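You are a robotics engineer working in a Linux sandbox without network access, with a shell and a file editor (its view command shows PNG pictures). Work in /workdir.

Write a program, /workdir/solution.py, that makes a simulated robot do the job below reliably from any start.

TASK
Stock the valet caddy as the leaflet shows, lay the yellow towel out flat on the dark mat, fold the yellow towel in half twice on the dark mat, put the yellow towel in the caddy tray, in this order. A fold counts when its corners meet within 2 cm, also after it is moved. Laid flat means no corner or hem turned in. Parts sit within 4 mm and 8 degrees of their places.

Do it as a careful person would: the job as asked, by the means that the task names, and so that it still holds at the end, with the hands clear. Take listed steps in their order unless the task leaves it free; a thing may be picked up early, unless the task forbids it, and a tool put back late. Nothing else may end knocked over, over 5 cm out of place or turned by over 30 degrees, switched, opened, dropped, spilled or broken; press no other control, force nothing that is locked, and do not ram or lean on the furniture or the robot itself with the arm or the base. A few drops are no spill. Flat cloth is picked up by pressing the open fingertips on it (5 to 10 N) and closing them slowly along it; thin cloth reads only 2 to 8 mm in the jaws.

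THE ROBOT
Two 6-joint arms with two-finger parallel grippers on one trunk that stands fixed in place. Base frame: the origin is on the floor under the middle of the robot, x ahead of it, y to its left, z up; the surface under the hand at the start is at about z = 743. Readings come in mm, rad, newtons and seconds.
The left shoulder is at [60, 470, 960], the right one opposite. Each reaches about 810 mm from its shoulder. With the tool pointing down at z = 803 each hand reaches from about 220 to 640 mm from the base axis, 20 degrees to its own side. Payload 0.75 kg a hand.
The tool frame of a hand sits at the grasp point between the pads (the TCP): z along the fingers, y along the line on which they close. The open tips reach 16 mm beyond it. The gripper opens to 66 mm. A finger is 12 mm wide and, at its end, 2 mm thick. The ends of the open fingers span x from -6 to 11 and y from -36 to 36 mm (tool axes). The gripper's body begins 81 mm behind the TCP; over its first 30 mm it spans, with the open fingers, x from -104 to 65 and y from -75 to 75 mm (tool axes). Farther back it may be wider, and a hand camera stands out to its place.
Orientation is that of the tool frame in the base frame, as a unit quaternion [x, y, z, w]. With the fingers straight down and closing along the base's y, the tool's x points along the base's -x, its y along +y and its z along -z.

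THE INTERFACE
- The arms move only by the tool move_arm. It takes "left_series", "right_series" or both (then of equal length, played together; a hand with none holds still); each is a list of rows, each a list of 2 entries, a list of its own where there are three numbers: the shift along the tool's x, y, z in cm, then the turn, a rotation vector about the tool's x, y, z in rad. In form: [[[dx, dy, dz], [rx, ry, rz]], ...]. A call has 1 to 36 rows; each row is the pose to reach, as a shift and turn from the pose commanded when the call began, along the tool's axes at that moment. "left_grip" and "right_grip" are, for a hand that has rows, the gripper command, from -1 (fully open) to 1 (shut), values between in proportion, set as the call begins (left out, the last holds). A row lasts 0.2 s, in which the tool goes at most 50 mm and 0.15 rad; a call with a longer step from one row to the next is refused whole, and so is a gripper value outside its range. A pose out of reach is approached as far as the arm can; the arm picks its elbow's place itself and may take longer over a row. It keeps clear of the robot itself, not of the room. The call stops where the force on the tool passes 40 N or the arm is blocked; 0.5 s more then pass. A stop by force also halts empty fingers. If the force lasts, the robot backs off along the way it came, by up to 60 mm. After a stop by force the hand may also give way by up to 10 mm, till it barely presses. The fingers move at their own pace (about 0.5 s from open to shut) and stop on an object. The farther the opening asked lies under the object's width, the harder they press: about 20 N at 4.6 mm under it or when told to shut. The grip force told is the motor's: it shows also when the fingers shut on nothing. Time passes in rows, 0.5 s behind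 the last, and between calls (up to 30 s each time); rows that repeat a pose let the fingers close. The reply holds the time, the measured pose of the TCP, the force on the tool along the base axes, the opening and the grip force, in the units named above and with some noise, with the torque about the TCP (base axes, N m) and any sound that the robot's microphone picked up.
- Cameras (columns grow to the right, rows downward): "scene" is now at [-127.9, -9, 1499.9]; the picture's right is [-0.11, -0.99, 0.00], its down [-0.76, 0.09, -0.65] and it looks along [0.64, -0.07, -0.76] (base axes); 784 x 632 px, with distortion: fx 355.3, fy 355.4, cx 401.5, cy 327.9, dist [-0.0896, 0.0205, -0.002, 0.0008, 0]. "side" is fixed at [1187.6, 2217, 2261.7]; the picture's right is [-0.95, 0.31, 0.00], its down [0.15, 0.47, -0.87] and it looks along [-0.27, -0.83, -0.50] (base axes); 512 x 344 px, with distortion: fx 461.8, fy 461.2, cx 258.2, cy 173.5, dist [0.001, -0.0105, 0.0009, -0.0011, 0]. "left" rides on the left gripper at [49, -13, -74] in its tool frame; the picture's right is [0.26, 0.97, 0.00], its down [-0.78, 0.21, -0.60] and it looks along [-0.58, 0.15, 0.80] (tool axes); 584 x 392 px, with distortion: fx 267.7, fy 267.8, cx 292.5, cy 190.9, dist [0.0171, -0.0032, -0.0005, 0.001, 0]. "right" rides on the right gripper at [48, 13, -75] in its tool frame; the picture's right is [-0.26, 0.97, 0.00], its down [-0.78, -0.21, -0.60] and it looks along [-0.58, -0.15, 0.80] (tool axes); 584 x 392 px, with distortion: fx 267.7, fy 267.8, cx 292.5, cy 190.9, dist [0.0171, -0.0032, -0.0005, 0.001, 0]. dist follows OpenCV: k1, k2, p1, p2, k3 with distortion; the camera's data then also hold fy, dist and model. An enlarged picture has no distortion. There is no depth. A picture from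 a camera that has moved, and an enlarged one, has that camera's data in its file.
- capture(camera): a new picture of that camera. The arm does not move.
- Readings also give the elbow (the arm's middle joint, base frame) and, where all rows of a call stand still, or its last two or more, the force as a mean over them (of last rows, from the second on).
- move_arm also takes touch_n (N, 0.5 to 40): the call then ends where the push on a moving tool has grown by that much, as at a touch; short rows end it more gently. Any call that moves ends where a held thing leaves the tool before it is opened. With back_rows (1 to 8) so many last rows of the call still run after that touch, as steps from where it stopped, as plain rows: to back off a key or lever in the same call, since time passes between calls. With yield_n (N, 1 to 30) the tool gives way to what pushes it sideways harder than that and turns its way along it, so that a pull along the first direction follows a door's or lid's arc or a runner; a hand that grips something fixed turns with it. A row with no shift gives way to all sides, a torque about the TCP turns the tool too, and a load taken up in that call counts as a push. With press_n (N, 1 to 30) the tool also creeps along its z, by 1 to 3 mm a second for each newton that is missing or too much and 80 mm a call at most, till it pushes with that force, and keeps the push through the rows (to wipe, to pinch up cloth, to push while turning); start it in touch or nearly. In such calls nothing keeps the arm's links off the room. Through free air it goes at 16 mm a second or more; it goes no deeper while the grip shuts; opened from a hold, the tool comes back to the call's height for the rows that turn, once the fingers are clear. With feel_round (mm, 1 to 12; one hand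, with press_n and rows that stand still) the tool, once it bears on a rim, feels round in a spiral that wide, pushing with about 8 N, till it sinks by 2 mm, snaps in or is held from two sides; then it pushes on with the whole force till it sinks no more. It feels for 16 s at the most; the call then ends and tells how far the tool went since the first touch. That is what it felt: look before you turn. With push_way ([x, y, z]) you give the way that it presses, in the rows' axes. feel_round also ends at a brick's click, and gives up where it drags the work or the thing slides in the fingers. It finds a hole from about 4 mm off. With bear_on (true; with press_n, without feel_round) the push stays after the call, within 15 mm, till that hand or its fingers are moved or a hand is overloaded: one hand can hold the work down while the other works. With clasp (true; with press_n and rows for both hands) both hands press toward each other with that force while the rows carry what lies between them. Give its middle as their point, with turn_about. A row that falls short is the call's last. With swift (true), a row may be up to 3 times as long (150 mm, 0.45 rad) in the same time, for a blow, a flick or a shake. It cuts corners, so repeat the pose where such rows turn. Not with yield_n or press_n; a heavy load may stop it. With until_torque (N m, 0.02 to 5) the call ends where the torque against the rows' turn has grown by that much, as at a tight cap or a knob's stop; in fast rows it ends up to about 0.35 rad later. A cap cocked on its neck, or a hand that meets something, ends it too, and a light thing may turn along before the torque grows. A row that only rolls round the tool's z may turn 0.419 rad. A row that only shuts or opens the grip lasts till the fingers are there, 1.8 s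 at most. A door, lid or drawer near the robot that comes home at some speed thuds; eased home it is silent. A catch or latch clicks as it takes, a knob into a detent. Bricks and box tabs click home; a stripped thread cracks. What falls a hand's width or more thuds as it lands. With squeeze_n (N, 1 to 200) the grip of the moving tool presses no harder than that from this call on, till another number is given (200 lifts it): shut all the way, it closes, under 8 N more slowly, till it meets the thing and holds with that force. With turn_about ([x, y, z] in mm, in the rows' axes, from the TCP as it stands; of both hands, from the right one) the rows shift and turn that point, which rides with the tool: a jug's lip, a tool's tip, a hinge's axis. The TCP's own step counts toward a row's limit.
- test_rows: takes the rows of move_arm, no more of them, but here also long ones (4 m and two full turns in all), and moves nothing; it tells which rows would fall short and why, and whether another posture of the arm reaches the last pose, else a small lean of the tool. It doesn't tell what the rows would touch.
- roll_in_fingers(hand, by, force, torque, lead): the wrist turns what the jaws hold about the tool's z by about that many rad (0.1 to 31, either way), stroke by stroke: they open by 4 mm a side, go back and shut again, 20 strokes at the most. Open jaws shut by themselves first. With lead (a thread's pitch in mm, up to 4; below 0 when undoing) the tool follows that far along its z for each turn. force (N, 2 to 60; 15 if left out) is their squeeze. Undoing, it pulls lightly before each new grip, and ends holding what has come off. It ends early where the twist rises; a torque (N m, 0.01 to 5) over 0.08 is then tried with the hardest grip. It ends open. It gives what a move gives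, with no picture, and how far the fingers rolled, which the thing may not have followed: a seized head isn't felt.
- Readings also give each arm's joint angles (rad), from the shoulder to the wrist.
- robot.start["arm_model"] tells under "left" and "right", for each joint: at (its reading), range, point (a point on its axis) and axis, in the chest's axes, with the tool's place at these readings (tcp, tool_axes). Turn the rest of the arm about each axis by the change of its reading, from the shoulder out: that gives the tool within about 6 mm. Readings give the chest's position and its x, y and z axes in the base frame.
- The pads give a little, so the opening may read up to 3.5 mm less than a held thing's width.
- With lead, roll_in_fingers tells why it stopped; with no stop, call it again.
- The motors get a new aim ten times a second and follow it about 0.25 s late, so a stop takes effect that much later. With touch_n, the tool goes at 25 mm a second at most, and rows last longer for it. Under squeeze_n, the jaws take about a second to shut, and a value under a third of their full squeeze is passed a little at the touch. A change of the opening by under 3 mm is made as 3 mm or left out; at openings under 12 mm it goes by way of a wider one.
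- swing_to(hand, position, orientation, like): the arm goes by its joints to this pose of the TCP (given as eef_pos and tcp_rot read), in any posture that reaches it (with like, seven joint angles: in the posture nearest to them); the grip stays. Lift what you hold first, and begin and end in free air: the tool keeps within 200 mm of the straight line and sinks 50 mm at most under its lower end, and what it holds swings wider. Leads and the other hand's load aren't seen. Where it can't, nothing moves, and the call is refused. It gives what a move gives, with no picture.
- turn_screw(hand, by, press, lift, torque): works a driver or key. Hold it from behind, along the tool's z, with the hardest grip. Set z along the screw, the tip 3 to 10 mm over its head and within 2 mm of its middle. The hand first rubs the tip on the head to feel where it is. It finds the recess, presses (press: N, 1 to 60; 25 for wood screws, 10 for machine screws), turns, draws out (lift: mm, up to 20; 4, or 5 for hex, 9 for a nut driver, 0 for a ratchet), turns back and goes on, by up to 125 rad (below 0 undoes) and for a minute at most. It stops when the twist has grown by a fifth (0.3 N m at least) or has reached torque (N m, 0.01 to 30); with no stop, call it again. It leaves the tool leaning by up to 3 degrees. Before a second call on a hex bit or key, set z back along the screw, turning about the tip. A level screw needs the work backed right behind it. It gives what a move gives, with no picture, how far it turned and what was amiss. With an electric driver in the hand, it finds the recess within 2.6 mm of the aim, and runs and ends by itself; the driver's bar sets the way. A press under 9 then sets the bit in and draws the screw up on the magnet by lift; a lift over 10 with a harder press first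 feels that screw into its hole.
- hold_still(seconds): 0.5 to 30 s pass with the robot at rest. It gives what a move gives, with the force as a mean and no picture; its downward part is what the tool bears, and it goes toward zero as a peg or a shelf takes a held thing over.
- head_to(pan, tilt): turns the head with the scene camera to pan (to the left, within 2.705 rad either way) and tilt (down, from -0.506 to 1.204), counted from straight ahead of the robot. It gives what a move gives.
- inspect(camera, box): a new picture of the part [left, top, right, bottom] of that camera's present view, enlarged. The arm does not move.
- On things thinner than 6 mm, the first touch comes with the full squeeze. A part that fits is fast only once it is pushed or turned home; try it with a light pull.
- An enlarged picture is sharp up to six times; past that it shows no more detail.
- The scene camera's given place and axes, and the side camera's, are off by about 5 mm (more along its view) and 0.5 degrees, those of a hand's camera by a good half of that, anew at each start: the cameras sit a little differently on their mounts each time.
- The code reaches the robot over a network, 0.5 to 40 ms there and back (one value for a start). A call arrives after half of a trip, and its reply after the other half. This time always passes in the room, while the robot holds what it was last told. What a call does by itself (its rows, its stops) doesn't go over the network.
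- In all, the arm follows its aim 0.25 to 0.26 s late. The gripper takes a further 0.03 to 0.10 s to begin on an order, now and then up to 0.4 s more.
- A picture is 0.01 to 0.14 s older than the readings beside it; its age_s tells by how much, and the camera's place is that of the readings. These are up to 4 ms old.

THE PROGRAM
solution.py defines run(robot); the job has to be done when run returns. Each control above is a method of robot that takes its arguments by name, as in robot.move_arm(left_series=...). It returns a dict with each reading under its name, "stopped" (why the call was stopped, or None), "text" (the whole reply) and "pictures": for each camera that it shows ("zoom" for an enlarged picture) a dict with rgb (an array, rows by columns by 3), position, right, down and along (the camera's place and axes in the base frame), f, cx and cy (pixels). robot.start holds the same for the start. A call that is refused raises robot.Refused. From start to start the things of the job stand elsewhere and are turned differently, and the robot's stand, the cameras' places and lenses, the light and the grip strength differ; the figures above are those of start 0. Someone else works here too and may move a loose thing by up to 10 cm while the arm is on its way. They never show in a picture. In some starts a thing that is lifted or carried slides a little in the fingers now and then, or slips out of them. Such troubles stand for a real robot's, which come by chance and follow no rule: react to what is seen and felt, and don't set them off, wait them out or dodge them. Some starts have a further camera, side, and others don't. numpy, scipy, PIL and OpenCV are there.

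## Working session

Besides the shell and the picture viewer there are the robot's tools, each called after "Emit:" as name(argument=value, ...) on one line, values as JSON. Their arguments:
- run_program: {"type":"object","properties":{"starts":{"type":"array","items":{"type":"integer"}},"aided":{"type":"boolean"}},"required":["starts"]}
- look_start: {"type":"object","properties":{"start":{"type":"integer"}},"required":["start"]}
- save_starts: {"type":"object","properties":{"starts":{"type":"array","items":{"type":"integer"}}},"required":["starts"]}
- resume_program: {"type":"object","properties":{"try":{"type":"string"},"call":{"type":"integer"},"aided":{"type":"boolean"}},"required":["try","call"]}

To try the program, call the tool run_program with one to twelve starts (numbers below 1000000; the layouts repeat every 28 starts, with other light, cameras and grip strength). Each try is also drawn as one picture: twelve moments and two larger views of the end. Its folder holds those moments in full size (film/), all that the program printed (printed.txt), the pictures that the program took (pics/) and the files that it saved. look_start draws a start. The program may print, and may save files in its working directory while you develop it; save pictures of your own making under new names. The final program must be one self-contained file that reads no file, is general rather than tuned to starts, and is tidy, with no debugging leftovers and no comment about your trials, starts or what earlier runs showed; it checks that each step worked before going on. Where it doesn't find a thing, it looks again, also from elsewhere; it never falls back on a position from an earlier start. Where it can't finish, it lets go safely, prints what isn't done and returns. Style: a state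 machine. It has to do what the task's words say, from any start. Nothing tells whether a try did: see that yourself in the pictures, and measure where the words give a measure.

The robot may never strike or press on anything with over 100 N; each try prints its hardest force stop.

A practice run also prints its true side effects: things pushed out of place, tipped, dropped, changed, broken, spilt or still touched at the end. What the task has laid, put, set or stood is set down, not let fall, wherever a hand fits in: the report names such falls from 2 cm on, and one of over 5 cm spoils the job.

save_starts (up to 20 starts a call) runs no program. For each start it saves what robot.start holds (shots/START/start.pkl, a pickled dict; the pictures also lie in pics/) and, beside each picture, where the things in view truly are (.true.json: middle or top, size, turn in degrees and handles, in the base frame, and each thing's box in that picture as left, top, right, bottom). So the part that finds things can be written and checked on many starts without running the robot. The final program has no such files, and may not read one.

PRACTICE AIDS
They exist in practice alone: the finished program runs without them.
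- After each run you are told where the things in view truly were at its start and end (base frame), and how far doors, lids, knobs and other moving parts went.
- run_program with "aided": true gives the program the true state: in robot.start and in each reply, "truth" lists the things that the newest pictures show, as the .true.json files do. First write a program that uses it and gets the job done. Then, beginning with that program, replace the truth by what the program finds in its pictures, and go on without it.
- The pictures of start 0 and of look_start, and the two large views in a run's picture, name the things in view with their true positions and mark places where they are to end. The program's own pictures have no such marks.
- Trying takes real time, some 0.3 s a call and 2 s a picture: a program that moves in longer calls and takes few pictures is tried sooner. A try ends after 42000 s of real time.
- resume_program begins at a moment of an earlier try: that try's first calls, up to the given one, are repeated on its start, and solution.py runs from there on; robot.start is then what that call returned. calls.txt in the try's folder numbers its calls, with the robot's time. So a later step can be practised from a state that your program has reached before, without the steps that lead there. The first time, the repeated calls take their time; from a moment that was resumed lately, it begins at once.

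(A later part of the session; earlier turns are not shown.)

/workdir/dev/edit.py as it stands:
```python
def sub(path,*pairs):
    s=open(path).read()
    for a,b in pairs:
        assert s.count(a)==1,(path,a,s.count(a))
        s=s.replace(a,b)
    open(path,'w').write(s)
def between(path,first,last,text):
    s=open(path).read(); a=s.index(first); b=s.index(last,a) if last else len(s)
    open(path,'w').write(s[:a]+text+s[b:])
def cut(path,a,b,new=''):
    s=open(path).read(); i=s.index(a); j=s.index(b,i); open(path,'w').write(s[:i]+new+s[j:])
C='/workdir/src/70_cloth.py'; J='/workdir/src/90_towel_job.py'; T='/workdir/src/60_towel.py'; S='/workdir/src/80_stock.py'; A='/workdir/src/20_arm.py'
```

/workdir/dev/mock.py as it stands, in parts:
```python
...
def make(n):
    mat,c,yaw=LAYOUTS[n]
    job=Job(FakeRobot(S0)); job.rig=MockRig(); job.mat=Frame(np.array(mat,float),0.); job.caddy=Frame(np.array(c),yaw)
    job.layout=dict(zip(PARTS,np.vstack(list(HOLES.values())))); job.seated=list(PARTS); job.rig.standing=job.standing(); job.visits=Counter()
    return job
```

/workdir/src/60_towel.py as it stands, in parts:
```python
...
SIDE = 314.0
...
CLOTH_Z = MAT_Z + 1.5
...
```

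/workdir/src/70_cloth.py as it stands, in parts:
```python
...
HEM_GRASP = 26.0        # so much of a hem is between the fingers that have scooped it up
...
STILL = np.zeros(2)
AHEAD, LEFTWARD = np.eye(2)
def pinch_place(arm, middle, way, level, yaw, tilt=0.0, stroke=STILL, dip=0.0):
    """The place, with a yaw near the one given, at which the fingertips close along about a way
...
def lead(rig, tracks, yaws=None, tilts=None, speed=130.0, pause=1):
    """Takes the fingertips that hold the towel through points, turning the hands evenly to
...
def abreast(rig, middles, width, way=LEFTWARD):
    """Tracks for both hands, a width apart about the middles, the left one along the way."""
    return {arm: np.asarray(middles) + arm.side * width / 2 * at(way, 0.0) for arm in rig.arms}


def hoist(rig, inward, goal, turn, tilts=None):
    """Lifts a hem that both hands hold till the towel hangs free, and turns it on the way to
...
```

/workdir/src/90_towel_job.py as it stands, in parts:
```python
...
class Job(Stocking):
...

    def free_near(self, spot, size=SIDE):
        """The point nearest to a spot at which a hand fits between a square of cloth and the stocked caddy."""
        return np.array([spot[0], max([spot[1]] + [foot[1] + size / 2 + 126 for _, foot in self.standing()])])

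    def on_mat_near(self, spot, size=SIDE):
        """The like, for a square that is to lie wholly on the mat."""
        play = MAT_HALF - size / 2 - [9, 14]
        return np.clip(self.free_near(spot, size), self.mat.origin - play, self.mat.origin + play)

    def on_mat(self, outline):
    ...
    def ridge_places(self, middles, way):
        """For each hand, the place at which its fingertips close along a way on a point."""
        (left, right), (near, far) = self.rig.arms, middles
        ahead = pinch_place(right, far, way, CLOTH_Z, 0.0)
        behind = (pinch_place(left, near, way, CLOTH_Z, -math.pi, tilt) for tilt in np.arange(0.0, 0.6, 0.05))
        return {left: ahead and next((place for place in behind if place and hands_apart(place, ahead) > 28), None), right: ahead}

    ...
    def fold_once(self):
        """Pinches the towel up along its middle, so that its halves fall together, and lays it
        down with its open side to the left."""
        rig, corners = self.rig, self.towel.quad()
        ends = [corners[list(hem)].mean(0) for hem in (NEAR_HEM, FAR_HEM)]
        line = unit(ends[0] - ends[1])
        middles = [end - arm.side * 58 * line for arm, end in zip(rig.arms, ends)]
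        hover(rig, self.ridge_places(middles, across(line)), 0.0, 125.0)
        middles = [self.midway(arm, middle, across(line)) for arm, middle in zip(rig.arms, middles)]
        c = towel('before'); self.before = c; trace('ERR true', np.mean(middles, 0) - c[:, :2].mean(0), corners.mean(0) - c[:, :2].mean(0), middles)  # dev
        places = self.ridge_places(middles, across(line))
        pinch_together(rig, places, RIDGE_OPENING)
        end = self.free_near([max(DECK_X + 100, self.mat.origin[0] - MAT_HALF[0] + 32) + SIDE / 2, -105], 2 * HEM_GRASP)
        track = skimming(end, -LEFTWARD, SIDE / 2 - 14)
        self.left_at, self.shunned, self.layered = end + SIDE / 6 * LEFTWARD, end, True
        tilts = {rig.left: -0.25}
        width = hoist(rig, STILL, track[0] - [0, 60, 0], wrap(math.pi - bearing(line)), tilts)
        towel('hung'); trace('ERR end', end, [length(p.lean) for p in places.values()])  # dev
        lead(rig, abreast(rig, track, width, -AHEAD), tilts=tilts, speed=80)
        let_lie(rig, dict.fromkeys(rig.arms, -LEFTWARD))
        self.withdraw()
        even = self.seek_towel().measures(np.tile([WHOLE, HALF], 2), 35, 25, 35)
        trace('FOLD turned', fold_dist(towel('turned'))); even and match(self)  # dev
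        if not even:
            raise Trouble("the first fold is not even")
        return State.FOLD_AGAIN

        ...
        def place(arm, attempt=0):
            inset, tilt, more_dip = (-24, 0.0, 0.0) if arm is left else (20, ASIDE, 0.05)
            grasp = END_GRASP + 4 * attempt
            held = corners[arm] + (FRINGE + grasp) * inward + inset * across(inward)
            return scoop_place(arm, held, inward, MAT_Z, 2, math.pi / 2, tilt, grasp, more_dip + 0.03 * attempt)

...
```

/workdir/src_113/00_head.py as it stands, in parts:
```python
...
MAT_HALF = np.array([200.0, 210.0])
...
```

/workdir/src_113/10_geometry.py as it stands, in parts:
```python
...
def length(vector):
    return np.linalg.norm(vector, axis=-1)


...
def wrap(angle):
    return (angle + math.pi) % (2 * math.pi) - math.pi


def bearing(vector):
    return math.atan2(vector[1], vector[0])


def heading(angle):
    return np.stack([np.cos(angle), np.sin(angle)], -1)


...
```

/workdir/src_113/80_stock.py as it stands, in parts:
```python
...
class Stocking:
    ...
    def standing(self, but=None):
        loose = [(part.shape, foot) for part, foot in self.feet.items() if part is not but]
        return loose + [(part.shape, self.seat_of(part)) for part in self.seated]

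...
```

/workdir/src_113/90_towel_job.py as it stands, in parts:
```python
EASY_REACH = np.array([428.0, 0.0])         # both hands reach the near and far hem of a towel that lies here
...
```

```bash
cd /workdir; cat src/80_stock.py src/50_handling.py
```

```text
# ---------------------------------------------------------------- the job

class State(Enum):
    CALIBRATE = auto()
    READ_LEAFLET = auto()
    FIND_CADDY = auto()
    FIND_PARTS = auto()
    NEXT_PART = auto()
    HAND_OVER = auto()
    SEAT_PART = auto()
    CHECK_STOCK = auto()
    FIND_TOWEL = auto()
    DRAW_OUT = auto()
    DOUBLE = auto()
    TAKE_SECOND = auto()
    OPEN_OUT = auto()
    SPREAD = auto()
    TURN_BACK = auto()
    FOLD_ONCE = auto()
    FOLD_AGAIN = auto()
    STOW = auto()
    CHECK_TRAY = auto()
    DONE = auto()


class Stocking:
    """The states that find the bench's things and stock the caddy."""

    def __init__(self, robot):
        self.rig = Rig(robot)
        self.first_views = [View(picture) for name, picture in robot.start["pictures"].items() if name != "side"]
        self.failures = Counter()
        self.mat = self.caddy = self.layout = self.part = None
        self.feet = {}          # where the parts stand that are not yet in the caddy
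        self.seated = []

    def standing(self, but=None):
        loose = [(part.shape, foot) for part, foot in self.feet.items() if part is not but]
        return loose + [(part.shape, self.seat_of(part)) for part in self.seated]

    def seat_of(self, part):
        return at(self.caddy.world(self.layout[part]), HOLE_Z)

    def level_at(self, xy):
        return MAT_Z if np.all(np.abs(self.mat.local(xy)) < MAT_HALF) else BENCH_Z

    def looks(self, arm, targets, distance, turn=0):
        """Views down on some points; each further turn takes them from another side."""
        views = []
        for target in targets:
            places = arm.viewpoints(target, distance, HOVER_Z + 40)
            if places:
                self.rig.travel(arm, places[turn % len(places)], height=HOVER_Z + 40,
                                opening=FULL_OPENING, pause=2)
                views.append(self.rig.look(arm))
        return views

    def calibrate(self):
        rig, turn = self.rig, self.failures[State.CALIBRATE]
        mat = self.mat or rough_mat(self.first_views)
        middle = mat.origin if mat else rig.left.shoulder[:2] * [1, 0] + [400.0, 0.0]
        for arm in rig.arms:
            rig.rest(arm)
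        shots = [shot for arm in rig.arms for shot in survey(rig, arm, middle, 1 - 0.06 * turn)]
        self.mat = rough_mat([view for _, view in shots])
        if self.mat is None:
            raise Trouble("the mat is not to be seen")
        self.mat, misfit = calibrate(rig, self.mat, shots)
        trace('cal', self.mat.origin, self.mat.yaw * 1000, misfit)  # dev
        keep('cal', dict(mat=self.mat, L=(rig.left.offsets, rig.left.mount), R=(rig.right.offsets, rig.right.mount)))  # dev
        if misfit > 0.6:
            raise Trouble("the pictures of the mat do not agree")
        for arm in rig.arms:
            balance_white(arm, self.mat, [view for own, view in shots if own is arm])
        return State.READ_LEAFLET

    def read_leaflet(self):
        rig, arm, turn = self.rig, self.rig.right, self.failures[State.READ_LEAFLET]
        for sideways in (-200, -80, -320, 40, 160):
            target = at(self.mat.world([MAT_HALF[0] + 90, sideways - 30 * turn]), 850.0 - 20 * turn)
            place = arm.aimed(target, 400, 0.0, np.array([0.7 - 0.1 * turn, 0.0]))
            if not arm.reaches(place):
                continue
            rig.go({arm: place}, opening=FULL_OPENING, pause=2)
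            view = rig.look(arm)
            keep('leaf', view)  # dev
            for corners in caddy_drawings(view)[:3]:
                close = rig.enlarge(arm, view, view.origin + 400 * view.sight(corners) @ view.axes.T, 8)
                keep('leafz', close)  # dev
                for outline in caddy_drawings(close)[:2]:
                    self.layout = read_drawing(close, outline)
                    if self.layout:
                        trace('leaflet', sideways, [self.layout[part][0] for part in PARTS])  # dev
                        return State.FIND_CADDY
        raise Trouble("the leaflet could not be read")

    def refined_caddy(self, view, caddy):
        for part in self.seated:
            view = without(view, part.shape, at(caddy.world(self.layout[part]), HOLE_Z))
        return measure_caddy(view, caddy, [self.layout[part] for part in self.seated])

    def locate_caddy(self, turn=0):
        arm, views = self.rig.right, []
        around = self.caddy.origin if self.caddy else self.mat.world([0.0, -2 * MAT_HALF[1]])
        for shift in ([0, 0], [0, -150], [120, 0], [-100, 0], [0, 150]):
            views += self.looks(arm, [at(around + shift, BLOCK_Z)], 420, turn)
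            caddy, sure = find_caddy(views, around - 250, around + 250)
            trace('caddy', sure, caddy and caddy.origin)  # dev
            if sure > 0.45:
                for view in self.looks(arm, [at(caddy.world(BLOCK.mean(0)), BLOCK_Z)], 330, turn):
                    views.append(view)
                    caddy = find_caddy([view], caddy.origin - 30, caddy.origin + 30)[0] or caddy
                    caddy = self.refined_caddy(view, caddy)
                    if caddy:
                        self.caddy = caddy
                        return view
        raise Trouble("the caddy is not to be seen")

    def find_caddy(self):
        self.locate_caddy(self.failures[State.FIND_CADDY])
        self.rig.rest(self.rig.right)
        return State.FIND_PARTS

    def find_parts(self):
        rig, turn = self.rig, sum(self.failures.values())
        wanted = [part for part in PARTS if part not in self.seated]
        low, high = self.mat.origin + WORK_AREA
        holes = [at(self.seat_of(part)[:2] + part.shape.radius * heading(np.arange(7)), BLOCK_Z) for part in wanted]
        views = []
        for arm, rows, least in ((rig.left, (480, 330), 0.45), (rig.left, (180, 40), 0.4),
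                                 (rig.right, (-100, -350), 0.3)):
            rig.rest(rig.other(arm))
            spots = [[-130, rows[1]], [-130, rows[0]], [20, rows[0]], [20, rows[1]]]
            views += [view.behind(holes) for view in self.looks(arm, at(self.mat.world(spots), 800.0), 360, turn)]
            found = find_parts(views, wanted, low, high)
            keep('items', views)  # dev
            trace('parts', *[(part.colour, xy, sure) for part, (xy, sure) in found.items()])  # dev
            self.feet = {part: at(xy, self.level_at(xy)) for part, (xy, sure) in found.items() if sure > least}
            if len(self.feet) == len(wanted) and (turn == 0 or arm is rig.right):
                return State.NEXT_PART
        raise Trouble("not all parts are to be seen")

    def next_part(self):
        if not self.feet:
            return State.CHECK_STOCK
        middle = self.handover_spot()
        self.part = min(self.feet, key=lambda part: (part.shape is STICK, self.layout[part][0] != 0,
                                                     length(self.feet[part] - middle)))
        near = length(self.feet[self.part][:2] - self.rig.right.shoulder[:2]) < 570
        return State.SEAT_PART if near else State.HAND_OVER

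    def handover_spot(self, part=None):
        """A free spot on the mat, as near to both shoulders as may be."""
        spots = self.mat.world(plan_grid(30 - MAT_HALF, MAT_HALF - 29, 10.0).reshape(-1, 2))
        cost = np.max([length(spots - arm.shoulder[:2]) for arm in self.rig.arms], 0)
        cost += 2 * np.maximum(DECK_X + 125 - spots[:, 0], 0)
        for _, foot in self.standing(but=part) if part else []:
            cost += 3 * np.maximum(90 - length(spots - foot[:2]), 0)
        return at(spots[cost.argmin()], MAT_Z)

    def hand_over(self):
        rig, part = self.rig, self.part
        standing = self.standing(but=part)
        rig.rest(rig.right)
        pick_up(rig, rig.left, part, self.feet[part], grips(part), standing)
        self.feet[part] = set_down(rig, rig.left, self.handover_spot(part), standing)
        return State.SEAT_PART

    def seat_part(self):
        rig, arm, part = self.rig, self.rig.right, self.part
        rig.rest(rig.left)
        standing = self.standing(but=part)
        load = best_grip(rig, arm, grips(part), self.seat_of(part), standing)[0]
        pick_up(rig, arm, part, self.feet[part], [load], standing)
        yaw = best_grip(rig, arm, [arm.load], self.seat_of(part), standing)[1].yaw
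        peek = 7 * heading(yaw)     # so that the hole shows beside the held part
        carry(rig, arm, at(self.seat_of(part)[:2] + peek, BLOCK_Z + 30), yaw, standing)
        for attempt in range(3):
            view = check_load(rig, arm, play=3.0 if attempt else 1.2)
            view = without(view, part.shape, arm.place.world(arm.load.foot))
            caddy = self.refined_caddy(view, self.caddy)
            if caddy is None:
                raise Trouble("the caddy is not where it was")
            trace('  caddy moved', caddy.origin - self.caddy.origin, (caddy.yaw - self.caddy.yaw) * 1000)  # dev
            self.caddy = caddy
            nudge = 1.5 * (attempt > 0) * heading(2.4 * (attempt + 2 * self.failures[State.SEAT_PART]))
            if sink_into(rig, arm, self.seat_of(part)[:2] + nudge, yaw):
                release(rig, arm)
                report(part)  # dev
                del self.feet[part]
                self.seated.append(part)
                return State.NEXT_PART if self.in_its_hole(rig.look(arm), part) else State.CHECK_STOCK
            rig.go({arm: [arm.load.place(at(self.seat_of(part)[:2] + shift, BLOCK_Z + 25), yaw)
                          for shift in (0.0, peek)]}, speed=50, pause=2)
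        raise Trouble(f"the {part.name} does not go into its hole")

    def in_its_hole(self, view, part):
        seat = self.seat_of(part)
        sure = find_parts([view], [part], seat[:2] - 6, seat[:2] + 6, HOLE_Z)[part][1]
        trace('  seated', part.colour, sure)  # dev
        return sure > 0.35

    def check_stock(self):
        """Looks at the caddy, and again from other sides at each part that does not show in its hole."""
        arm = self.rig.right
        view = self.locate_caddy(self.failures[State.CHECK_STOCK])
        keep('stock', view, caddy=self.caddy)  # dev
        missing = []
        for part in self.seated:
            top = self.seat_of(part) + part.shape.height * UP
            closer = (other for turn in range(4) for other in self.looks(arm, [top], 240, turn))
            if not any(self.in_its_hole(seen, part) for seen in itertools.chain([view], closer)):
                missing.append(part)
        self.rig.rest(arm)
        self.seated = [part for part in self.seated if part not in missing]
        if missing:
            raise Trouble(f"the {missing[0].name} does not stand in its hole")
        return State.FIND_TOWEL if len(self.seated) == len(PARTS) else State.FIND_PARTS

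    def let_go(self):
        """Stands a held part on the mat and raises both hands."""
        for arm in self.rig.arms:
            arm.load = arm.load and felt_load(arm)
            if arm.load:
                self.feet[self.part] = set_down(self.rig, arm, self.handover_spot(self.part),
                                                self.standing(but=self.part))


# ---------------------------------------------------------------- handling the parts

HOVER_Z = 905.0     # the open fingers clear the bottles


def hand_points(opening):
    """Points on the fingers, the camera and the gripper's body, in the tool's axes."""
    points = []
    for (z0, xs0, ys0), (z1, xs1, ys1) in zip(FINGER_SECTIONS, FINGER_SECTIONS[1:]):
        for share in np.linspace(0, 1, 5):
            xs, ys = (np.add(a, share * np.subtract(b, a)) for a, b in ((xs0, xs1), (ys0, ys1)))
            points += [[x, side * (opening / 2 + y), z0 + share * (z1 - z0)] for side in (1, -1)
                       for x in np.linspace(*xs, 3) for y in np.linspace(*ys, 3)]
    points += [[x, y, -62] for x in (35, 55, 75) for y in (-35, 0, 35)]
    points += [[x, y, -81] for x in np.linspace(-104, 65, 9) for y in np.linspace(-75, 75, 7)]
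    return np.array(points + [[-104, y, z] for y in (-25, 0, 25) for z in (-105, -130, -150)])


def clearance(place, opening, standing):
    """How far the hand at a place stays from the robot's deck and the standing parts."""
    points, body = place.world(hand_points(opening)), place.world(BODY_POINTS)
    gaps = [np.maximum(body[:, 0] - DECK_X, body[:, 2] - DECK_Z) - 10]
    for shape, foot in standing:
        apart, above = length(points[:, :2] - foot[:2]), points[:, 2] - foot[2]
        gaps += [np.maximum(apart - shape.radius, above - shape.height + shape.cap),
                 np.maximum(apart - shape.top_radius, above - shape.height)]
    return np.concatenate(gaps).min()


@dataclass
class Load:
    """How an upright part sits in the fingers: its foot in the tool's axes, and how far the
    tool leans along its heading."""
    part: Part
    foot: np.ndarray
    pitch: float

    @classmethod
    def planned(cls, part, pitch):
        return cls(part, part.shape.grip * np.array([math.sin(pitch), 0.0, math.cos(pitch)]), pitch)

    @property
    def shape(self):
        return self.part.shape

    @property
    def axis(self):
        return -np.array([math.sin(self.pitch), 0.0, math.cos(self.pitch)])

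    @property
    def opening(self):
        return 2 * self.shape.radius + 11

    def place(self, foot, yaw):
        """The tool's place with the part upright on this foot."""
        place = Place(np.zeros(3), yaw, self.pitch * heading(yaw))
        return place.shifted(foot - place.world(self.foot))


def ranked_grips(arm, loads, foot, standing):
    """Pairs of load and tool place for a part standing on this foot, the best first."""
    found = []
    for load, roll in itertools.product(loads, np.arange(-2.6, 2.61, 0.13)):
        place = load.place(foot, arm.azimuth(foot) + roll)
        gap = clearance(place, load.opening, standing)
        found.append((min(gap, 8) + 0.3 * min(gap, 25) - 20 * abs(load.pitch) - 0.7 * abs(roll), load, place))
    spare = at(10 * heading(arm.azimuth(foot)), 50.0)
    for _, load, place in sorted(found, key=lambda entry: -entry[0]):
        if arm.reaches(place, place.shifted(spare)):
            yield load, place


def best_grip(rig, arm, loads, foot, standing):
    for load, place in itertools.islice(ranked_grips(arm, loads, foot, standing), 60):
        if foot[0] > DECK_X + 90 or rig.allows(arm, place.shifted([-4.0, 0.0, 0.0])):
            trace('  grip gap', clearance(place, load.opening, standing), 'pitch', load.pitch, 'roll', place.yaw - arm.azimuth(foot))  # dev
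            return load, place
    raise Trouble(f"the {arm.name} hand does not reach {np.round(foot)}")


def grips(part):
    return [Load.planned(part, pitch) for pitch in (0.0, 0.12, -0.12, 0.25, -0.25, 0.4, -0.4)]


def measure_held(view, tool, load, play):
    """The load as the hand's picture shows it, however far it has slid along its axis and
    within some play across it; None if the part's edges do not show."""
    def changed(values, slide):
        foot = load.foot - (slide + values[3]) * load.axis + [values[0], values[2], 0.0]
        return replace(load, foot=foot, pitch=load.pitch + (values[0] - values[1]) / load.shape.height)

    def edges(moved):
        return part_edges(load.shape, tool.world(moved.foot), tool.axes @ moved.axis, view.origin)

    spans = [play, 2.5, play / 3, 3.5]
    fits = [(*fit_edges(view, lambda values: edges(changed(values, slide)), spans, load.part.colour), slide)
            for slide in (0, 6, -6, 12, 18, 24, 30, 36)]
    values, contrast, slide = max(fits, key=lambda fit: fit[1] * (1 - 0.005 * abs(fit[2])))
    trace('  held', values, slide, contrast)  # dev
    return replace(changed(values, slide), pitch=load.pitch) if contrast > 0.2 else None


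def felt_load(arm):
    """The load as the fingers' opening tells it: as it was, slid down to its cap, or gone."""
    load, shape = arm.load, arm.load.shape
    if abs(arm.width - 2 * shape.radius) < 7:
        return load
    if abs(arm.width - 2 * shape.top_radius) < 6:
        slide = max(shape.height - shape.cap + load.foot @ load.axis, 0.0)
        return replace(load, foot=load.foot - slide * load.axis)
    return None


def feel_load(arm):
    arm.load = felt_load(arm)
    if arm.load is None:
        raise Trouble("a part is not in the fingers")


def check_load(rig, arm, play=1.2):
    """Makes sure that the part is still in the fingers, and takes in how it sits there."""
    feel_load(arm)
    view = rig.look(arm)
    keep('held', view, tool=arm.place, load=(arm.load.foot, arm.load.pitch, arm.load.shape.height), part=arm.load.part.name)  # dev
    arm.load = measure_held(view, arm.place, arm.load, play) or arm.load
    return view


def pick_up(rig, arm, part, foot, loads, standing):
    """Takes an upright part, after a close look for it, and lifts it a little."""
    for _ in range(3):
        load, place = best_grip(rig, arm, loads, foot, standing)
        hover = arm.within_reach(place.at_height(HOVER_Z))
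        rig.travel(arm, hover, height=HOVER_Z + 30, opening=load.opening, pause=2)
        view = rig.look(arm)
        xy, sure = find_parts([view], [part], foot[:2] - 110, foot[:2] + 110)[part]
        keep('hover', view, part=part.name, foot=foot)  # dev
        least = 0.18 if length(xy - foot[:2]) < 10 else 0.35
        seen = measure_standing(view, part, at(xy, foot[2])) if sure > least else None
        trace(part.colour, 'seen', sure, xy - foot[:2], None if seen is None else seen - foot)  # dev
        if seen is None:
            break
        moved, foot = length(seen - foot), seen
        if moved < 15:
            return grasp(rig, arm, load, foot, place.yaw)
    raise Trouble(f"the {part.name} is not where it was")


def grasp(rig, arm, load, foot, yaw):
    place = load.place(foot, yaw)
    above = place.at_height(foot[2] + load.shape.height + TIP + 10)
    rig.go({arm: above}, speed=80, pause=3)
    rig.settle(arm, above, within=2.0)
    if rig.move({arm: place}, touch_n=14, pause=2) and arm.place.point[2] > place.point[2] + 8:
        rig.go({arm: above}, speed=80)
        raise Trouble("the fingers met something on the way down")
    rig.settle(arm, place, within=2.0, tries=2)
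    rig.stay([arm], 3, opening=0.0)
    up = UP @ arm.place.axes
    arm.load = Load(load.part, arm.place.local(foot) * [1, 0, 1], math.atan2(-up[0], -up[2]))
    trace('  shut', arm.width, arm.place.local(foot), up * 1000)  # dev
    rig.move({arm: arm.load.place(foot + 25 * UP, yaw)}, speed=80, pause=1)
    check_load(rig, arm, play=4.0)


def carry(rig, arm, foot, yaw, standing, lowest=BENCH_Z + 25):
    """Brings the held part's foot to a point, as low as the standing parts allow."""
    load, here = arm.load, arm.place
    start = here.world(load.foot)
    shares = np.linspace(0, 1, 40)
    track = start + shares[:, None] * (foot - start)
    level = max(lowest, start[2], foot[2])
    for level in np.arange(level, BENCH_Z + 165, 15):
        places = [load.place(at(point, level), here.yaw + share * (yaw - here.yaw))
                  for point, share in zip(track, shares)]
        if (all(clearance(place, arm.width, standing) > 25 for place in places)
                and np.all(track[:, 0] > DECK_X + load.shape.radius + 20)
                and all(level > other[2] + shape.height + 22
                        or length(track[:, :2] - other[:2]).min() > shape.radius + load.shape.radius + 25
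                        for shape, other in standing)):
            break
    path = [arm.within_reach(load.place(at(start, level), here.yaw)),
            arm.within_reach(load.place(at(foot, level), yaw)), load.place(foot, yaw)]
    trace('  carry at', level)  # dev
    for goal, speed in zip(path, (100, 180, 80)):
        goal = goal.shifted(goal.axes @ (load.foot - arm.load.foot))
        if length(goal.point - arm.place.point) > 6:
            stopped = rig.move({arm: goal}, speed=speed, pause=2)
            feel_load(arm)
            if stopped:
                raise Trouble(f"a carry ended early: {stopped}")


def release(rig, arm):
    """Opens a little and draws the fingers straight up off the part."""
    load, arm.load = arm.load, None
    rig.stay([arm], 3, opening=load.opening - 2)
    here = arm.place
    rise = here.world(load.foot)[2] + load.shape.height + TIP + 15 - here.point[2]
    rig.go({arm: here.shifted(0.4 * rise * UP)}, speed=50)
    rig.go({arm: arm.within_reach(here.shifted(rise * UP))}, speed=100)
    rig.go({arm: arm.within_reach(here.at_height(HOVER_Z + 30))})


def set_down(rig, arm, spot, standing):
    """Stands the held part on a spot and lets go; returns its foot."""
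    yaw = best_grip(rig, arm, [arm.load], spot, standing)[1].yaw
    carry(rig, arm, spot + 30 * UP, yaw, standing)
    check_load(rig, arm)
    rig.go({arm: arm.load.place(spot + 10 * UP, yaw)}, speed=50, pause=1)
    for _ in range(3):
        rig.move({arm: arm.load.place(spot - 3 * UP, yaw)}, touch_n=12, pause=2)
        foot = arm.place.world(arm.load.foot)
        trace('  set', foot - spot, arm.force)  # dev
        if foot[2] < spot[2] + 3:
            break
    release(rig, arm)
    return at(foot, spot[2])


def sink_into(rig, arm, hole, yaw):
    """Lowers the held part into a hole; tells whether it went in and down to the bottom."""
    load, rim = arm.load, at(hole, BLOCK_Z)
    for height in (12, 6):
        rig.go({arm: load.place(rim + height * UP, yaw)}, speed=40, pause=3)
    rig.settle(arm, load.place(rim + 6 * UP, yaw), load.foot, within=0.8, tries=4)
    here = arm.place
    stopped = rig.move({arm: here.shifted(rim - 9 * UP - here.world(load.foot))}, touch_n=14, pause=2)
    trace('  enter', bool(stopped), arm.place.world(load.foot) - rim, arm.force)  # dev
    if arm.place.world(load.foot)[2] > BLOCK_Z - 4.5:
        return False
    for _ in range(3):
        stopped = rig.move({arm: load.place(at(hole, HOLE_Z), yaw)}, touch_n=14, pause=2)
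        trace('  sink', bool(stopped), arm.place.world(load.foot) - rim, arm.force)  # dev
        if arm.place.world(load.foot)[2] < HOLE_Z + 6:
            break
    return arm.place.world(load.foot)[2] < HOLE_Z + 14
```

```bash
cd /workdir; sed -n '/def ridge_places/,/def take_end/p' src_113/90_towel_job.py; cat dev/mock.py; cd dev; time VAR=0 OFF=12,8 python3 dry2.py -f 0 5 1 4 6 19 3 22 23
```

```text
    def ridge_places(self, middles, way):
        """For each hand, the place at which its fingertips close along a way on a point."""
        return {arm: pinch_place(arm, middle, way, self.level_at(middle) + 1.5, -math.pi / 2)
                for arm, middle in zip(self.rig.arms, middles)}

    def midway(self, arm, guess, way):
        """The point near a guess that a hovering hand sees halfway between two hems."""
        edges = Frame(guess, bearing(way)).local(Outline([self.rig.look(arm)], guess, 250).edge_points())
        hems = [edges[(side * edges[:, 0] > 120) & (np.abs(edges[:, 1]) < 40), 0] for side in (1, -1)]
        trace('ERR midway', guess, [len(h) for h in hems], [np.median(h) for h in hems if len(h)])  # dev
        return guess + sum(map(np.median, hems)) / 2 * way if min(map(len, hems)) > 10 else guess

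    def fold_once(self):
        """Pinches the towel up along its middle, so that its halves fall together, and lays it
        down with its ends near and far."""
        rig, corners = self.rig, self.towel.quad()
        sides = corners[:2].mean(0), corners[2:].mean(0)
        line = unit(sides[0] - sides[1])
        middles = [side - arm.side * 55 * line for arm, side in zip(rig.arms, sides)]
        hover(rig, self.ridge_places(middles, across(line)), 0.0, 125.0)
        middles = [self.midway(arm, middle, across(line)) for arm, middle in zip(rig.arms, middles)]
        c = towel('before'); trace('ERR true', np.mean(middles, 0) - c[:, :2].mean(0), corners.mean(0) - c[:, :2].mean(0))  # dev
        pinch_together(rig, self.ridge_places(middles, across(line)), RIDGE_OPENING)
        end = self.free_near([max(DECK_X + 100, self.mat.origin[0] - MAT_HALF[0]) + SIDE / 2, -105], 2 * HEM_GRASP)
        track = skimming(end, -LEFTWARD, SIDE / 2 - 14)
        self.left_at, self.shunned, self.layered = end + SIDE / 6 * LEFTWARD, end, True
        width = hoist(rig, STILL, track[0] - [0, 60, 0], wrap(math.pi - bearing(line)), {rig.left: 0.25})
        towel('hung'); trace('ERR end', end)  # dev
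        lead(rig, abreast(rig, track, width, -AHEAD), speed=80)
        let_lie(rig, dict.fromkeys(rig.arms, -LEFTWARD))
        self.withdraw()
        even = self.seek_towel().measures(np.tile([WHOLE, HALF], 2), 25, 25, 25)
        trace('FOLD turned', fold_dist(towel('turned'))); examine(self, rig.left, 'strip')  # dev
        if not even:
            raise Trouble("the first fold is not even")
        return State.FOLD_AGAIN

    def take_end(self):
"""kinematic dry run: reach, clearances and exceptions only"""
from lib import *
import lib
S0=start(0)
class MockRig(Rig):
    def __init__(s):
        super().__init__(FakeRobot(S0)); s.polys=[]; s.maxlean=0; s.taut=1e9; s.standing=[]; s.worst={}; s.state=''
        for a in s.arms: a.width=66.
        s.pic={a:S0['pictures'][a.name] for a in s.arms}; s.eyes={a:a.eye(View(s.pic[a])) for a in s.arms}
    def note(s,kind,v,info):
        k=(kind,s.state)
        if v<s.worst.get(k,(1e9,))[0]: s.worst[k]=(round(float(v)),info)
    def move(s,paths,speed=200.,opening=None,pause=0,**o):
        paths={a:p if isinstance(p,list) else [p] for a,p in paths.items()}
        ways=s._steps(paths,speed); now={a:a.place for a in s.arms}; s._keep_apart(ways)
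        for ps in zip(*ways.values()):
            P={**now,**dict(zip(ways,ps))}; s.note('hands',hands_apart(*P.values()),[(np.round(p.tip).tolist(),round(float(p.yaw),2),np.round(p.lean,2).tolist()) for p in P.values()])
        for a,steps in ways.items():
            if opening is not None: a.width=max(opening,2.5)
            pl=[a.solve(q,slack=0.1) for q in steps]
            if any(j is None for j in pl): raise Trouble(f'way out of {a.name} reach {[(np.round(q.tip),q.yaw,q.lean) for q,j in zip(steps,pl) if j is None][0]}')
            for q in steps:
                info=(a.name,np.round(q.tip).tolist(),round(float(q.yaw),2),np.round(q.lean,2).tolist())
                if q.point[2]<900:
                    P=q.world(np.vstack([hand_points(a.width),BODY_POINTS]))
                    s.note('floor',q.world(np.vstack([BODY_POINTS,*[o[4:] for o in a.finger_outlines()]]))[:,2].min()-MAT_Z,info)
                    s.note('deck',np.maximum(P[:,0]-DECK_X,P[:,2]-DECK_Z).min(),info)
                    if q.point[1]<-50: s.note('parts',min(np.maximum(length(P[:,:2]-f[:2])-r,P[:,2]-f[2]-h).min() for sh,f in s.standing for r,h in ((sh.radius,sh.height-sh.cap),(sh.top_radius,sh.height))),info)
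            a.joints=pl[-1]; a.told_point,a.told_axes,_=a.forward(a.joints)
            s.maxlean=max(s.maxlean,*[length(q.lean) for q in steps])
        pull=max(0,span(s)-s.taut)*0.6; w=unit(s.right.place.tip-s.left.place.tip); s.left.force=pull*w; s.right.force=-pull*w
    def stay(s,arms,rows=1,opening=None,**o):
        for a in arms:
            if opening is not None: a.width=max(opening,2.5)
    def press(s,shifts,force,rows,opening=None,**o):
        s.move({a:a.place.shifted(at(v,0.)) for a,v in shifts.items()},opening=opening)
        for a in shifts: a.force=np.array([0,0,9.])
    def wait(s,t): pass
    def enlarge(s,a,v,*p): return v
    def allows(s,a,p): return True
    def look(s,a):
        v=View(s.pic[a]); v.origin,v.axes=a.camera(a.joints,s.eyes[a],a.offsets,a.mount); v.rgb=np.full_like(v.rgb,70)
        for P in s.polys:
            P=np.array(P,float); Q=np.vstack([np.linspace(p,q,20) for p,q in zip(P,np.roll(P,-1,0))])
            cv2.fillPoly(v.rgb,[(v.project(at(Q,CLOTH_Z)).clip(-3000,3000)*8).astype(np.int32)],(220,190,40),cv2.LINE_AA,3)
        return v.behind([a.place.world(o) for o in a.finger_outlines()])
LAYOUTS=pickle.load(open('/workdir/dev/layouts.pkl','rb'))
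def make(n):
    mat,c,yaw=LAYOUTS[n]
    job=Job(FakeRobot(S0)); job.rig=MockRig(); job.mat=Frame(np.array(mat,float),0.); job.caddy=Frame(np.array(c),yaw)
    job.layout=dict(zip(PARTS,np.vstack(list(HOLES.values())))); job.seated=list(PARTS); job.rig.standing=job.standing(); job.visits=Counter()
    return job
0 [485.0, -110.0] 0 ok 5 [451. -71.] 1.05
5 [485.0, -160.0] 0 ok 5 [ 451. -121.] 1.05
1 [435.0, -60.0] 0 FOLD_ONCE Trouble('the left hand has no room') [('fold_once', 251), ('lead', 181)]
4 [435.0, -110.0] 0 ok 5 [405. -71.] 0.82
6 [435.0, 40.0] 0 FOLD_ONCE Trouble('the hands would meet') [('fold_once', 249), ('hoist', 241), ('lead', 182), ('go', 285)]
19 [435.0, -10.0] 0 FOLD_ONCE Trouble('the left hand has no room') [('fold_once', 251), ('lead', 181)]
3 [385.0, -10.0] 0 FOLD_ONCE Trouble('the left hand has no room') [('fold_once', 251), ('lead', 181)]
22 [385.0, 40.0] 0 FOLD_ONCE Trouble('the hands would meet') [('fold_once', 249), ('hoist', 241), ('lead', 182), ('go', 285)]
23 [435.0, 40.0] 0 FOLD_ONCE Trouble('the towel is out of reach') [('fold_once', 240), ('hover', 58)]
real	0m35.713s
user	0m34.495s
sys	0m2.276s
```

```bash
cd /workdir; python3 - <<'E'
import sys; sys.path.insert(0,'dev')
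from edit import *
sub(J,("""        ahead = pinch_place(right, far, way, CLOTH_Z, 0.0)
""","""        places = (pinch_place(right, far, heading(bearing(way) + askew), CLOTH_Z, 0.0) for askew in (0.0, 0.15, 0.3, 0.45))
        ahead = min(filter(None, places), key=lambda place: max(length(place.lean), 0.5), default=None)
"""),
("""        middles = [end - arm.side * 58 * line for arm, end in zip(rig.arms, ends)]
""","""        middles = [ends[0] - 55 * line, ends[1] + 65 * line]
"""),
("""        tilts = {rig.left: -0.25}
        width = hoist(rig, STILL, track[0] - [0, 60, 0], wrap(math.pi - bearing(line)), tilts)
""","""        width = hoist(rig, STILL, track[0] - [0, 60, 0], wrap(math.pi - bearing(line)), {rig.left: -0.4})
"""),
("""lead(rig, abreast(rig, track, width, -AHEAD), tilts=tilts, speed=80)""","""lead(rig, abreast(rig, track, width, -AHEAD), speed=80)"""))
E
cat dev/b.sh; head -20 dev/lib.py; dev/b.sh full; cd dev; (VAR=0 OFF=12,8 python3 dry2.py -f 0 5 1 4 6 &  VAR=0 OFF=12,8 python3 dry2.py -f 19 3 22 23; wait)
```

```text
#!/bin/bash
# b.sh exp1 exp2 ... : concatenates experiments and builds
cd /workdir; rm -f /tmp/exp.py; for f in "$@"; do cat exp/$f.py >> /tmp/exp.py; done; python3 dev/build.py /tmp/exp.py
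"""offline access to the program's code and to kept data"""
import glob,pickle,sys,os,json
import numpy as np, cv2
sys.path.insert(0,'/workdir/dev')
from common import truth,start,loadpic,grid
np.set_printoptions(linewidth=200,suppress=True,precision=2)
def trace(*a): pass
def keep(*a,**k): pass
for _f in sorted(glob.glob('/workdir/src/*.py')): exec(compile(open(_f).read(),_f,'exec'),globals())
def unpack(o):
    if isinstance(o,tuple) and len(o)==2 and isinstance(o[0],str):
        if o[0]=='View':
            v=View.__new__(View); v.__dict__.update(o[1]); v.rgb=cv2.imdecode(v.rgb,1); v.free=cv2.imdecode(v.free,0)>0; return v
        if o[0] in('Frame','Place'): return globals()[o[0]](**o[1])
    if isinstance(o,list): return [unpack(x) for x in o]
    if isinstance(o,dict): return {k:unpack(x) for k,x in o.items()}
    return o
def load(f): return unpack(pickle.load(open(f,'rb')))
def kept(run,tag): return [load(f) for f in sorted(glob.glob(f'{run}/dbg/*_{tag}.pkl'))]
def calls(run):
19 [435.0, -10.0] 0 ok 5 [405.   -45.19] 0.8
0 [485.0, -110.0] 0 ok 5 [451. -71.] 1.02
3 [385.0, -10.0] 0 ok 5 [405. -49.] 0.8
     ('parts', 'STOW') (11, ('right', [377.0, -418.0, 786.0], 1.47, [0.0, -0.0]))
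5 [485.0, -160.0] 0 ok 5 [ 451. -121.] 1.02
22 [385.0, 40.0] 0 ok 5 [405.   1.] 0.8
1 [435.0, -60.0] 0 ok 5 [405. -50.] 0.8
23 [435.0, 40.0] 0 FOLD_ONCE Trouble('the hands would meet') [('fold_once', 249), ('hoist', 241), ('lead', 182), ('go', 285)]
4 [435.0, -110.0] 0 ok 5 [405. -71.] 0.8
6 [435.0, 40.0] 0 ok 5 [405.   1.] 0.8
     ('parts', 'STOW') (11, ('right', [457.0, -403.0, 786.0], 1.94, [-0.0, 0.0]))
```

```bash
cd /workdir/dev; cat > /tmp/t.py <<'E'
import sys; sys.path.insert(0,'/workdir/dev')
from mock import *
for n in range(28):
    j=make(n); print(n,j.mat.origin,j.on_mat_near(SPREAD_SPOT),j.on_mat_near(EASY_REACH), j.free_near([427,-105],52), [f[:2].round().tolist() for _,f in j.standing() if f[1]>-340])
E
python3 /tmp/t.py
```

```text
0 [ 485. -110.] [451. -71.] [451. -71.] [ 427 -105] []
1 [435. -60.] [405. -50.] [428. -21.] [ 427 -105] []
2 [ 485. -110.] [451. -71.] [451. -71.] [ 427 -105] []
3 [385. -10.] [405. -49.] [419.   0.] [ 427 -105] []
4 [ 435. -110.] [405. -71.] [428. -71.] [ 427 -105] []
5 [ 485. -160.] [ 451. -121.] [ 451. -121.] [ 427 -105] []
6 [435.  40.] [405.   1.] [428.   1.] [ 427 -105] [[561.0, -290.0], [503.0, -303.0]]
7 [ 485. -110.] [451. -71.] [451. -71.] [ 427 -105] []
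8 [435. -60.] [405. -50.] [428. -21.] [ 427 -105] []
9 [435.  40.] [405.    37.11] [428.    37.11] [427.   -93.89] [[541.0, -246.0], [579.0, -302.0], [487.0, -272.0], [516.0, -314.0]]
10 [435. -60.] [405. -50.] [428. -21.] [ 427 -105] []
11 [435.  40.] [405.   1.] [428.   1.] [ 427 -105] [[348.0, -300.0], [416.0, -298.0], [484.0, -295.0]]
12 [435. -60.] [405.  -48.9] [428. -21.] [ 427 -105] [[429.0, -332.0]]
13 [435. -60.] [405. -50.] [428. -21.] [ 427 -105] []
14 [435. -60.] [405. -50.] [428. -21.] [ 427 -105] []
15 [435. -60.] [405. -50.] [428. -21.] [ 427 -105] []
16 [435.  40.] [405.    21.84] [428.    21.84] [ 427 -105] [[314.0, -278.0], [382.0, -269.0], [449.0, -261.0], [313.0, -337.0], [363.0, -331.0], [414.0, -325.0], [465.0, -319.0]]
17 [435. -60.] [405. -50.] [428. -21.] [ 427 -105] []
18 [ 435. -110.] [405. -71.] [428. -71.] [ 427 -105] []
19 [435. -10.] [405.   -45.19] [428.   0.] [ 427 -105] [[270.0, -335.0], [329.0, -328.0]]
20 [ 485. -110.] [451. -71.] [451. -71.] [ 427 -105] []
21 [435. -60.] [405. -50.] [428. -21.] [ 427 -105] []
22 [385.  40.] [405.   1.] [419.   1.] [ 427 -105] [[235.0, -327.0], [293.0, -312.0]]
23 [435.  40.] [405.    40.13] [428.    40.13] [427.   -90.87] [[369.0, -289.0], [433.0, -266.0], [497.0, -243.0], [429.0, -330.0], [477.0, -313.0], [525.0, -295.0]]
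24 [ 485. -110.] [451. -71.] [451. -71.] [ 427 -105] []
25 [435.  40.] [405.    55.87] [428.    55.87] [427.   -75.13] [[473.0, -227.0], [539.0, -241.0], [606.0, -255.0], [452.0, -283.0], [502.0, -294.0], [552.0, -304.0], [602.0, -315.0]]
26 [435.  40.] [405.   1.] [428.   1.] [ 427 -105] []
27 [ 435. -110.] [405. -71.] [428. -71.] [ 427 -105] []
```

```bash
cd /workdir; python3 - <<'E'
import sys; sys.path.insert(0,'dev')
from edit import *
sub(J,("""    def free_near(self, spot, size=SIDE):
        \"\"\"The point nearest to a spot at which a hand fits between a square of cloth and the stocked caddy.\"\"\"
        return np.array([spot[0], max([spot[1]] + [foot[1] + size / 2 + 126 for _, foot in self.standing()])])

    def on_mat_near(self, spot, size=SIDE):
        \"\"\"The like, for a square that is to lie wholly on the mat.\"\"\"
        play = MAT_HALF - size / 2 - [9, 14]
        return np.clip(self.free_near(spot, size), self.mat.origin - play, self.mat.origin + play)
""","""    def free_near(self, spot, room=SIDE / 2 + 92):
        \"\"\"The point nearest to a spot that leaves some room between itself and the stocked caddy.\"\"\"
        return np.array([spot[0], max([spot[1]] + [foot[1] + room for _, foot in self.standing()])])

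    def on_mat_near(self, spot):
        \"\"\"The like, for the middle of the towel when it is to lie wholly on the mat.\"\"\"
        play = MAT_HALF - SIDE / 2 - [9, 12]
        return np.clip(self.free_near(spot), self.mat.origin - play, self.mat.origin + play)
"""),
("+ SIDE / 2, -105], 2 * HEM_GRASP)","+ SIDE / 2, -105], 152.0)"))
E
cd dev; (VAR=0 OFF=12,8 python3 dry2.py 25 23 9 16 0 5 ;  VAR=1 OFF=-12,-10 python3 dry2.py 25 16 3 ) & (cd /workdir/dev; VAR=2 OFF=-12,-10 python3 dry2.py 25 23 9 16 0 5;  VAR=2 OFF=15,15 python3 dry2.py -f 25 6 22 1); wait
```

```text
25 [435.0, 40.0] 2 FOLD_ONCE Trouble('the towel is out of reach') [('fold_once', 241), ('hover', 58)]
25 [435.0, 40.0] 0 FOLD_ONCE Trouble('the hands would meet') [('fold_once', 249), ('hoist', 241), ('lead', 182), ('go', 285)]
23 [435.0, 40.0] 2 FOLD_AGAIN Trouble("the towel's far end is not to be seen") [('fold_again', 306)]
23 [435.0, 40.0] 0 ok 10 [405.     6.13] 1.05
     ('deck', 'FOLD_ONCE') (-3, ('left', [309.0, 16.0, 749.0], -2.54, [0.16, 0.11]))
     ('parts', 'FOLD_ONCE') (13, ('right', [528.0, -103.0, 782.0], 0.45, [0.16, 0.13]))
     ('parts', 'FOLD_AGAIN') (14, ('right', [502.0, -113.0, 847.0], 1.57, [-0.0, 0.52]))
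9 [435.0, 40.0] 2 FOLD_AGAIN Trouble("the towel's far end is not to be seen") [('fold_again', 306)]
16 [435.0, 40.0] 2 ok 10 [405.  -1.] 1.05
     ('parts', 'OPEN_OUT') (4, ('right', [262.0, -142.0, 751.0], -0.46, [-0.09, 0.04]))
9 [435.0, 40.0] 0 ok 10 [405.     3.11] 1.05
     ('deck', 'FOLD_ONCE') (-3, ('left', [309.0, 13.0, 749.0], -2.54, [0.16, 0.11]))
     ('parts', 'STOW') (11, ('right', [465.0, -379.0, 786.0], 2.16, [0.0, 0.0]))
16 [435.0, 40.0] 0 ok 10 [405.  -1.] 1.05
     ('deck', 'OPEN_OUT') (4, ('right', [257.0, -137.0, 751.0], -0.39, [0.0, -0.0]))
     ('parts', 'OPEN_OUT') (12, ('right', [257.0, -137.0, 751.0], -0.39, [0.0, -0.0]))
0 [485.0, -110.0] 0 ok 10 [451. -69.] 1.25
0 [485.0, -110.0] 2 ok 34 [451. -69.] 1.25
5 [485.0, -160.0] 0 ok 10 [ 451. -119.] 1.3
25 [435.0, 40.0] 1 FOLD_ONCE Trouble('the towel is out of reach') [('fold_once', 241), ('hover', 58)]
16 [435.0, 40.0] 1 ok 10 [405.  -1.] 1.05
     ('parts', 'OPEN_OUT') (8, ('right', [258.0, -142.0, 751.0], -0.39, [0.0, -0.0]))
3 [385.0, -10.0] 1 ok 10 [405. -50.] 1.15
     ('parts', 'STOW') (11, ('right', [377.0, -418.0, 786.0], 1.47, [0.0, -0.0]))
5 [485.0, -160.0] 2 ok 34 [ 451. -119.] 1.25
25 [435.0, 40.0] 2 FOLD_ONCE Trouble('the hands would meet') [('fold_once', 249), ('hoist', 241), ('lead', 182), ('go', 285)]
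6 [435.0, 40.0] 2 ok 5 [405.  -1.] 0.8
     ('deck', 'FOLD_ONCE') (0, ('left', [312.0, 16.0, 761.0], -2.69, [0.18, 0.09]))
     ('parts', 'STOW') (11, ('right', [457.0, -403.0, 786.0], 1.94, [-0.0, 0.0]))
22 [385.0, 40.0] 2 ok 5 [405.  -1.] 0.8
     ('deck', 'FOLD_ONCE') (0, ('left', [312.0, 16.0, 761.0], -2.69, [0.18, 0.09]))
1 [435.0, -60.0] 2 ok 5 [405. -50.] 0.8
```

```bash
cd /workdir; cat dev/uv.py; python3 dev/uv.py 113 | cut -c1-260
```

```text
"""uv.py RUN [starts]: corner offsets per step. u toward the open long side, v toward the open end (outward positive)"""
import sys,re,glob,numpy as np,math
run=sys.argv[1]; starts=sys.argv[2:] or sorted((d.split('start')[1] for d in glob.glob(f'/workdir/runs/{run}_start*')),key=int)
f=lambda d:'(%d,%d,%d)'%tuple(np.round(d)) if len(d)==3 else '(%d,%d)'%tuple(np.round(d))
for s in starts:
    order=None; out=[]; laid=None; frame=0; st=''
    for l in open(f'/workdir/runs/{run}_start{s}/log.txt'):
        if '== ' in l: st=l.split('== ')[1].strip()
        if 'LAID' in l: laid=float(l.split()[-2])
        if 'FRAME' in l: frame=float(l.split()[-1])
        if 'TROUBLE' in l and order is not None: out.append('!'+l.split('TROUBLE')[1].strip()[:40])
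        m=re.search(r'TOWEL (\S+) (\[\[.*?\]\])',l)
        if '== FOLD_ONCE' in l:
            d=c[:,:2]-c[:,:2].mean(0); order=[int((d@w).argmax()) for w in (([-1,-1],[1,-1],[1,1],[-1,1]) if int(run)<114 else ([1,-1],[1,1],[-1,1],[-1,-1]))]; out.append('\n'+s+'@'+l[1:].split()[0]); laid=None; frame=0
        if '== FIND_TOWEL' in l: order=None
        if not m: continue
        c=np.array(eval(m[2])); tag=m[1]
        if order is None: continue
        L=c[order]
        if np.linalg.norm(L[0]-L[1])>100: continue
        if np.linalg.norm(L[0]-L[3])>120:
            if tag not in('rough','fold1','turned','matched','held'): continue
            v=(L[0]-L[3])[:2]; v/=np.linalg.norm(v); u=np.array([-v[1],v[0]]); R=np.array([[*u,0],[*v,0],[0,0,1]])
            out.append(f'{tag} 2-1{f(R@(L[1]-L[0]))} 3-4{f(R@(L[2]-L[3])*[1,-1,1])}')
        else:
            if tag in('hang4',): continue
            a=laid if tag in('in','tray','pulled1','pulled2','felt_tray','tidied') else frame
            R=np.array([[-math.sin(a),math.cos(a),0],[math.cos(a),math.sin(a),0],[0,0,1]])
            out.append(f'\n   {tag} '+' '.join(f(R@(p-L[1])) for p in L[[0,2,3]]))
    if out: print(' '.join(out).lstrip('\n'))
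285@666 turned 2-1(6,-6,5) 3-4(-1,9,15) !the fingers did not catch the towel's ed
287@449 turned 2-1(10,-9,1) 3-4(-10,8,7) !the fingers did not catch the towel's ed
288@698 turned 2-1(-12,-6,18) 3-4(5,15,3) held 2-1(-12,-6,18) 3-4(1,13,3) 
   placed (8,9,-18) (2,-47,12) (-3,-35,12) 
   rough (-1,7,-9) (-5,16,-1) (-4,-15,1) 
   fold2 (-1,3,-7) (-7,19,-1) (0,-9,3) 
   held3 (-3,3,-6) (-5,19,-2) (1,-10,3) 
   in (9,3,-8) (-5,21,-2) (0,-6,2) 
   tray (8,2,-8) (-6,21,-3) (1,-6,2)
291@945 turned 2-1(20,10,7) 3-4(33,4,7) !the first fold is not even 
291@1217 turned 2-1(13,-6,6) 3-4(16,16,-5) held 2-1(13,-6,6) 3-4(-2,11,24) 
   placed (-13,5,0) (-17,-47,31) (-22,-39,7) 
   rough (-14,5,0) (2,7,12) (-25,-42,28) 
   fold2 (-15,2,0) (2,9,9) (-13,-11,19) 
   held3 (-18,2,0) (6,9,3) (-5,-9,16) 
   in (0,-4,-3) (5,2,9) (-18,0,-2) 
   tray (0,-4,-3) (5,2,9) (-18,0,-2)
292@446 turned 2-1(13,-7,3) 3-4(0,7,5) !the fingers did not catch the towel's ed 
292@730 turned 2-1(1,1,1) 3-4(2,1,8) held 2-1(1,1,2) 3-4(6,-6,6) 
   placed (-2,2,0) (-5,-12,17) (-9,-21,16) 
   rough (-1,1,-1) (-3,0,6) (-4,-8,9) 
   fold2 (-2,1,-1) (-3,7,3) (-3,3,7) 
   held3 (-2,1,-1) (-2,8,3) (-7,0,7) 
   in (8,-12,5) (-1,0,4) (-10,-5,7) 
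   tray (8,-12,5) (-1,1,4) (-10,-5,7)
294@459 turned 2-1(14,10,9) 3-4(7,8,1) held 2-1(14,10,8) 3-4(11,-1,1) 
   placed (-11,4,0) (0,-27,21) (-11,-32,21) 
   rough (-11,4,0) (-4,0,10) (-5,-16,11) 
   fold2 (-10,-2,0) (-2,3,5) (2,-12,7) 
   held3 (-9,-2,0) (0,3,4) (3,-13,7) 
   in (1,-8,-1) (0,0,2) (-13,-17,-6) 
   tray (1,-8,-1) (0,0,2) (-13,-16,-6) 
294@1346 turned 2-1(-1,1,14) 3-4(1,14,-1) !the first fold is not even
298@438 turned 2-1(5,0,4) 3-4(15,8,12) held 2-1(5,0,4) 3-4(18,-2,13) 
   placed (-4,-1,-4) (-11,-29,24) (-29,-26,11) 
   rough (-4,-1,-4) (-8,2,0) (-24,-14,8) 
   fold2 (-4,-2,-3) (-6,6,-1) (-22,-9,7) 
   held3 (-5,-2,-4) (-6,6,-1) (-23,-9,7) 
   in (9,-16,-2) (-3,4,-1) (-30,-8,7) 
   tray (10,-16,-2) (-3,4,-1) (-29,-8,7) 
298@855 turned 2-1(1,-10,6) 3-4(1,13,21) held 2-1(3,-12,6) 3-4(2,-1,23) !the towel's far end is not to be seen 
298@1230 turned 2-1(31,6,-5) 3-4(-2,10,3) !the fingers did not catch the towel's ed !letting go the hands would meet
300@652 turned 2-1(11,-2,1) 3-4(29,37,0) !the fingers did not catch the towel's ed
302@599 turned 2-1(1,1,10) 3-4(-8,-1,9) !the fingers did not catch the towel's ed
303@639 turned 2-1(3,-8,0) 3-4(-5,8,1) held 2-1(3,-8,0) 3-4(-2,-5,13) 
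   placed (-2,8,2) (-5,-11,21) (0,-25,17) 
   rough (-2,8,2) (2,0,13) (3,-20,7) 
   fold2 (-4,6,2) (3,2,6) (13,-15,0) 
   held3 (-3,6,-1) (8,2,6) (14,-15,-1) 
   in (32,-9,3) (-26,96,6) (-26,64,7) 
   tray (32,-8,2) (-25,96,6) (-27,65,6) !the towel does not lie folded in the tra
```

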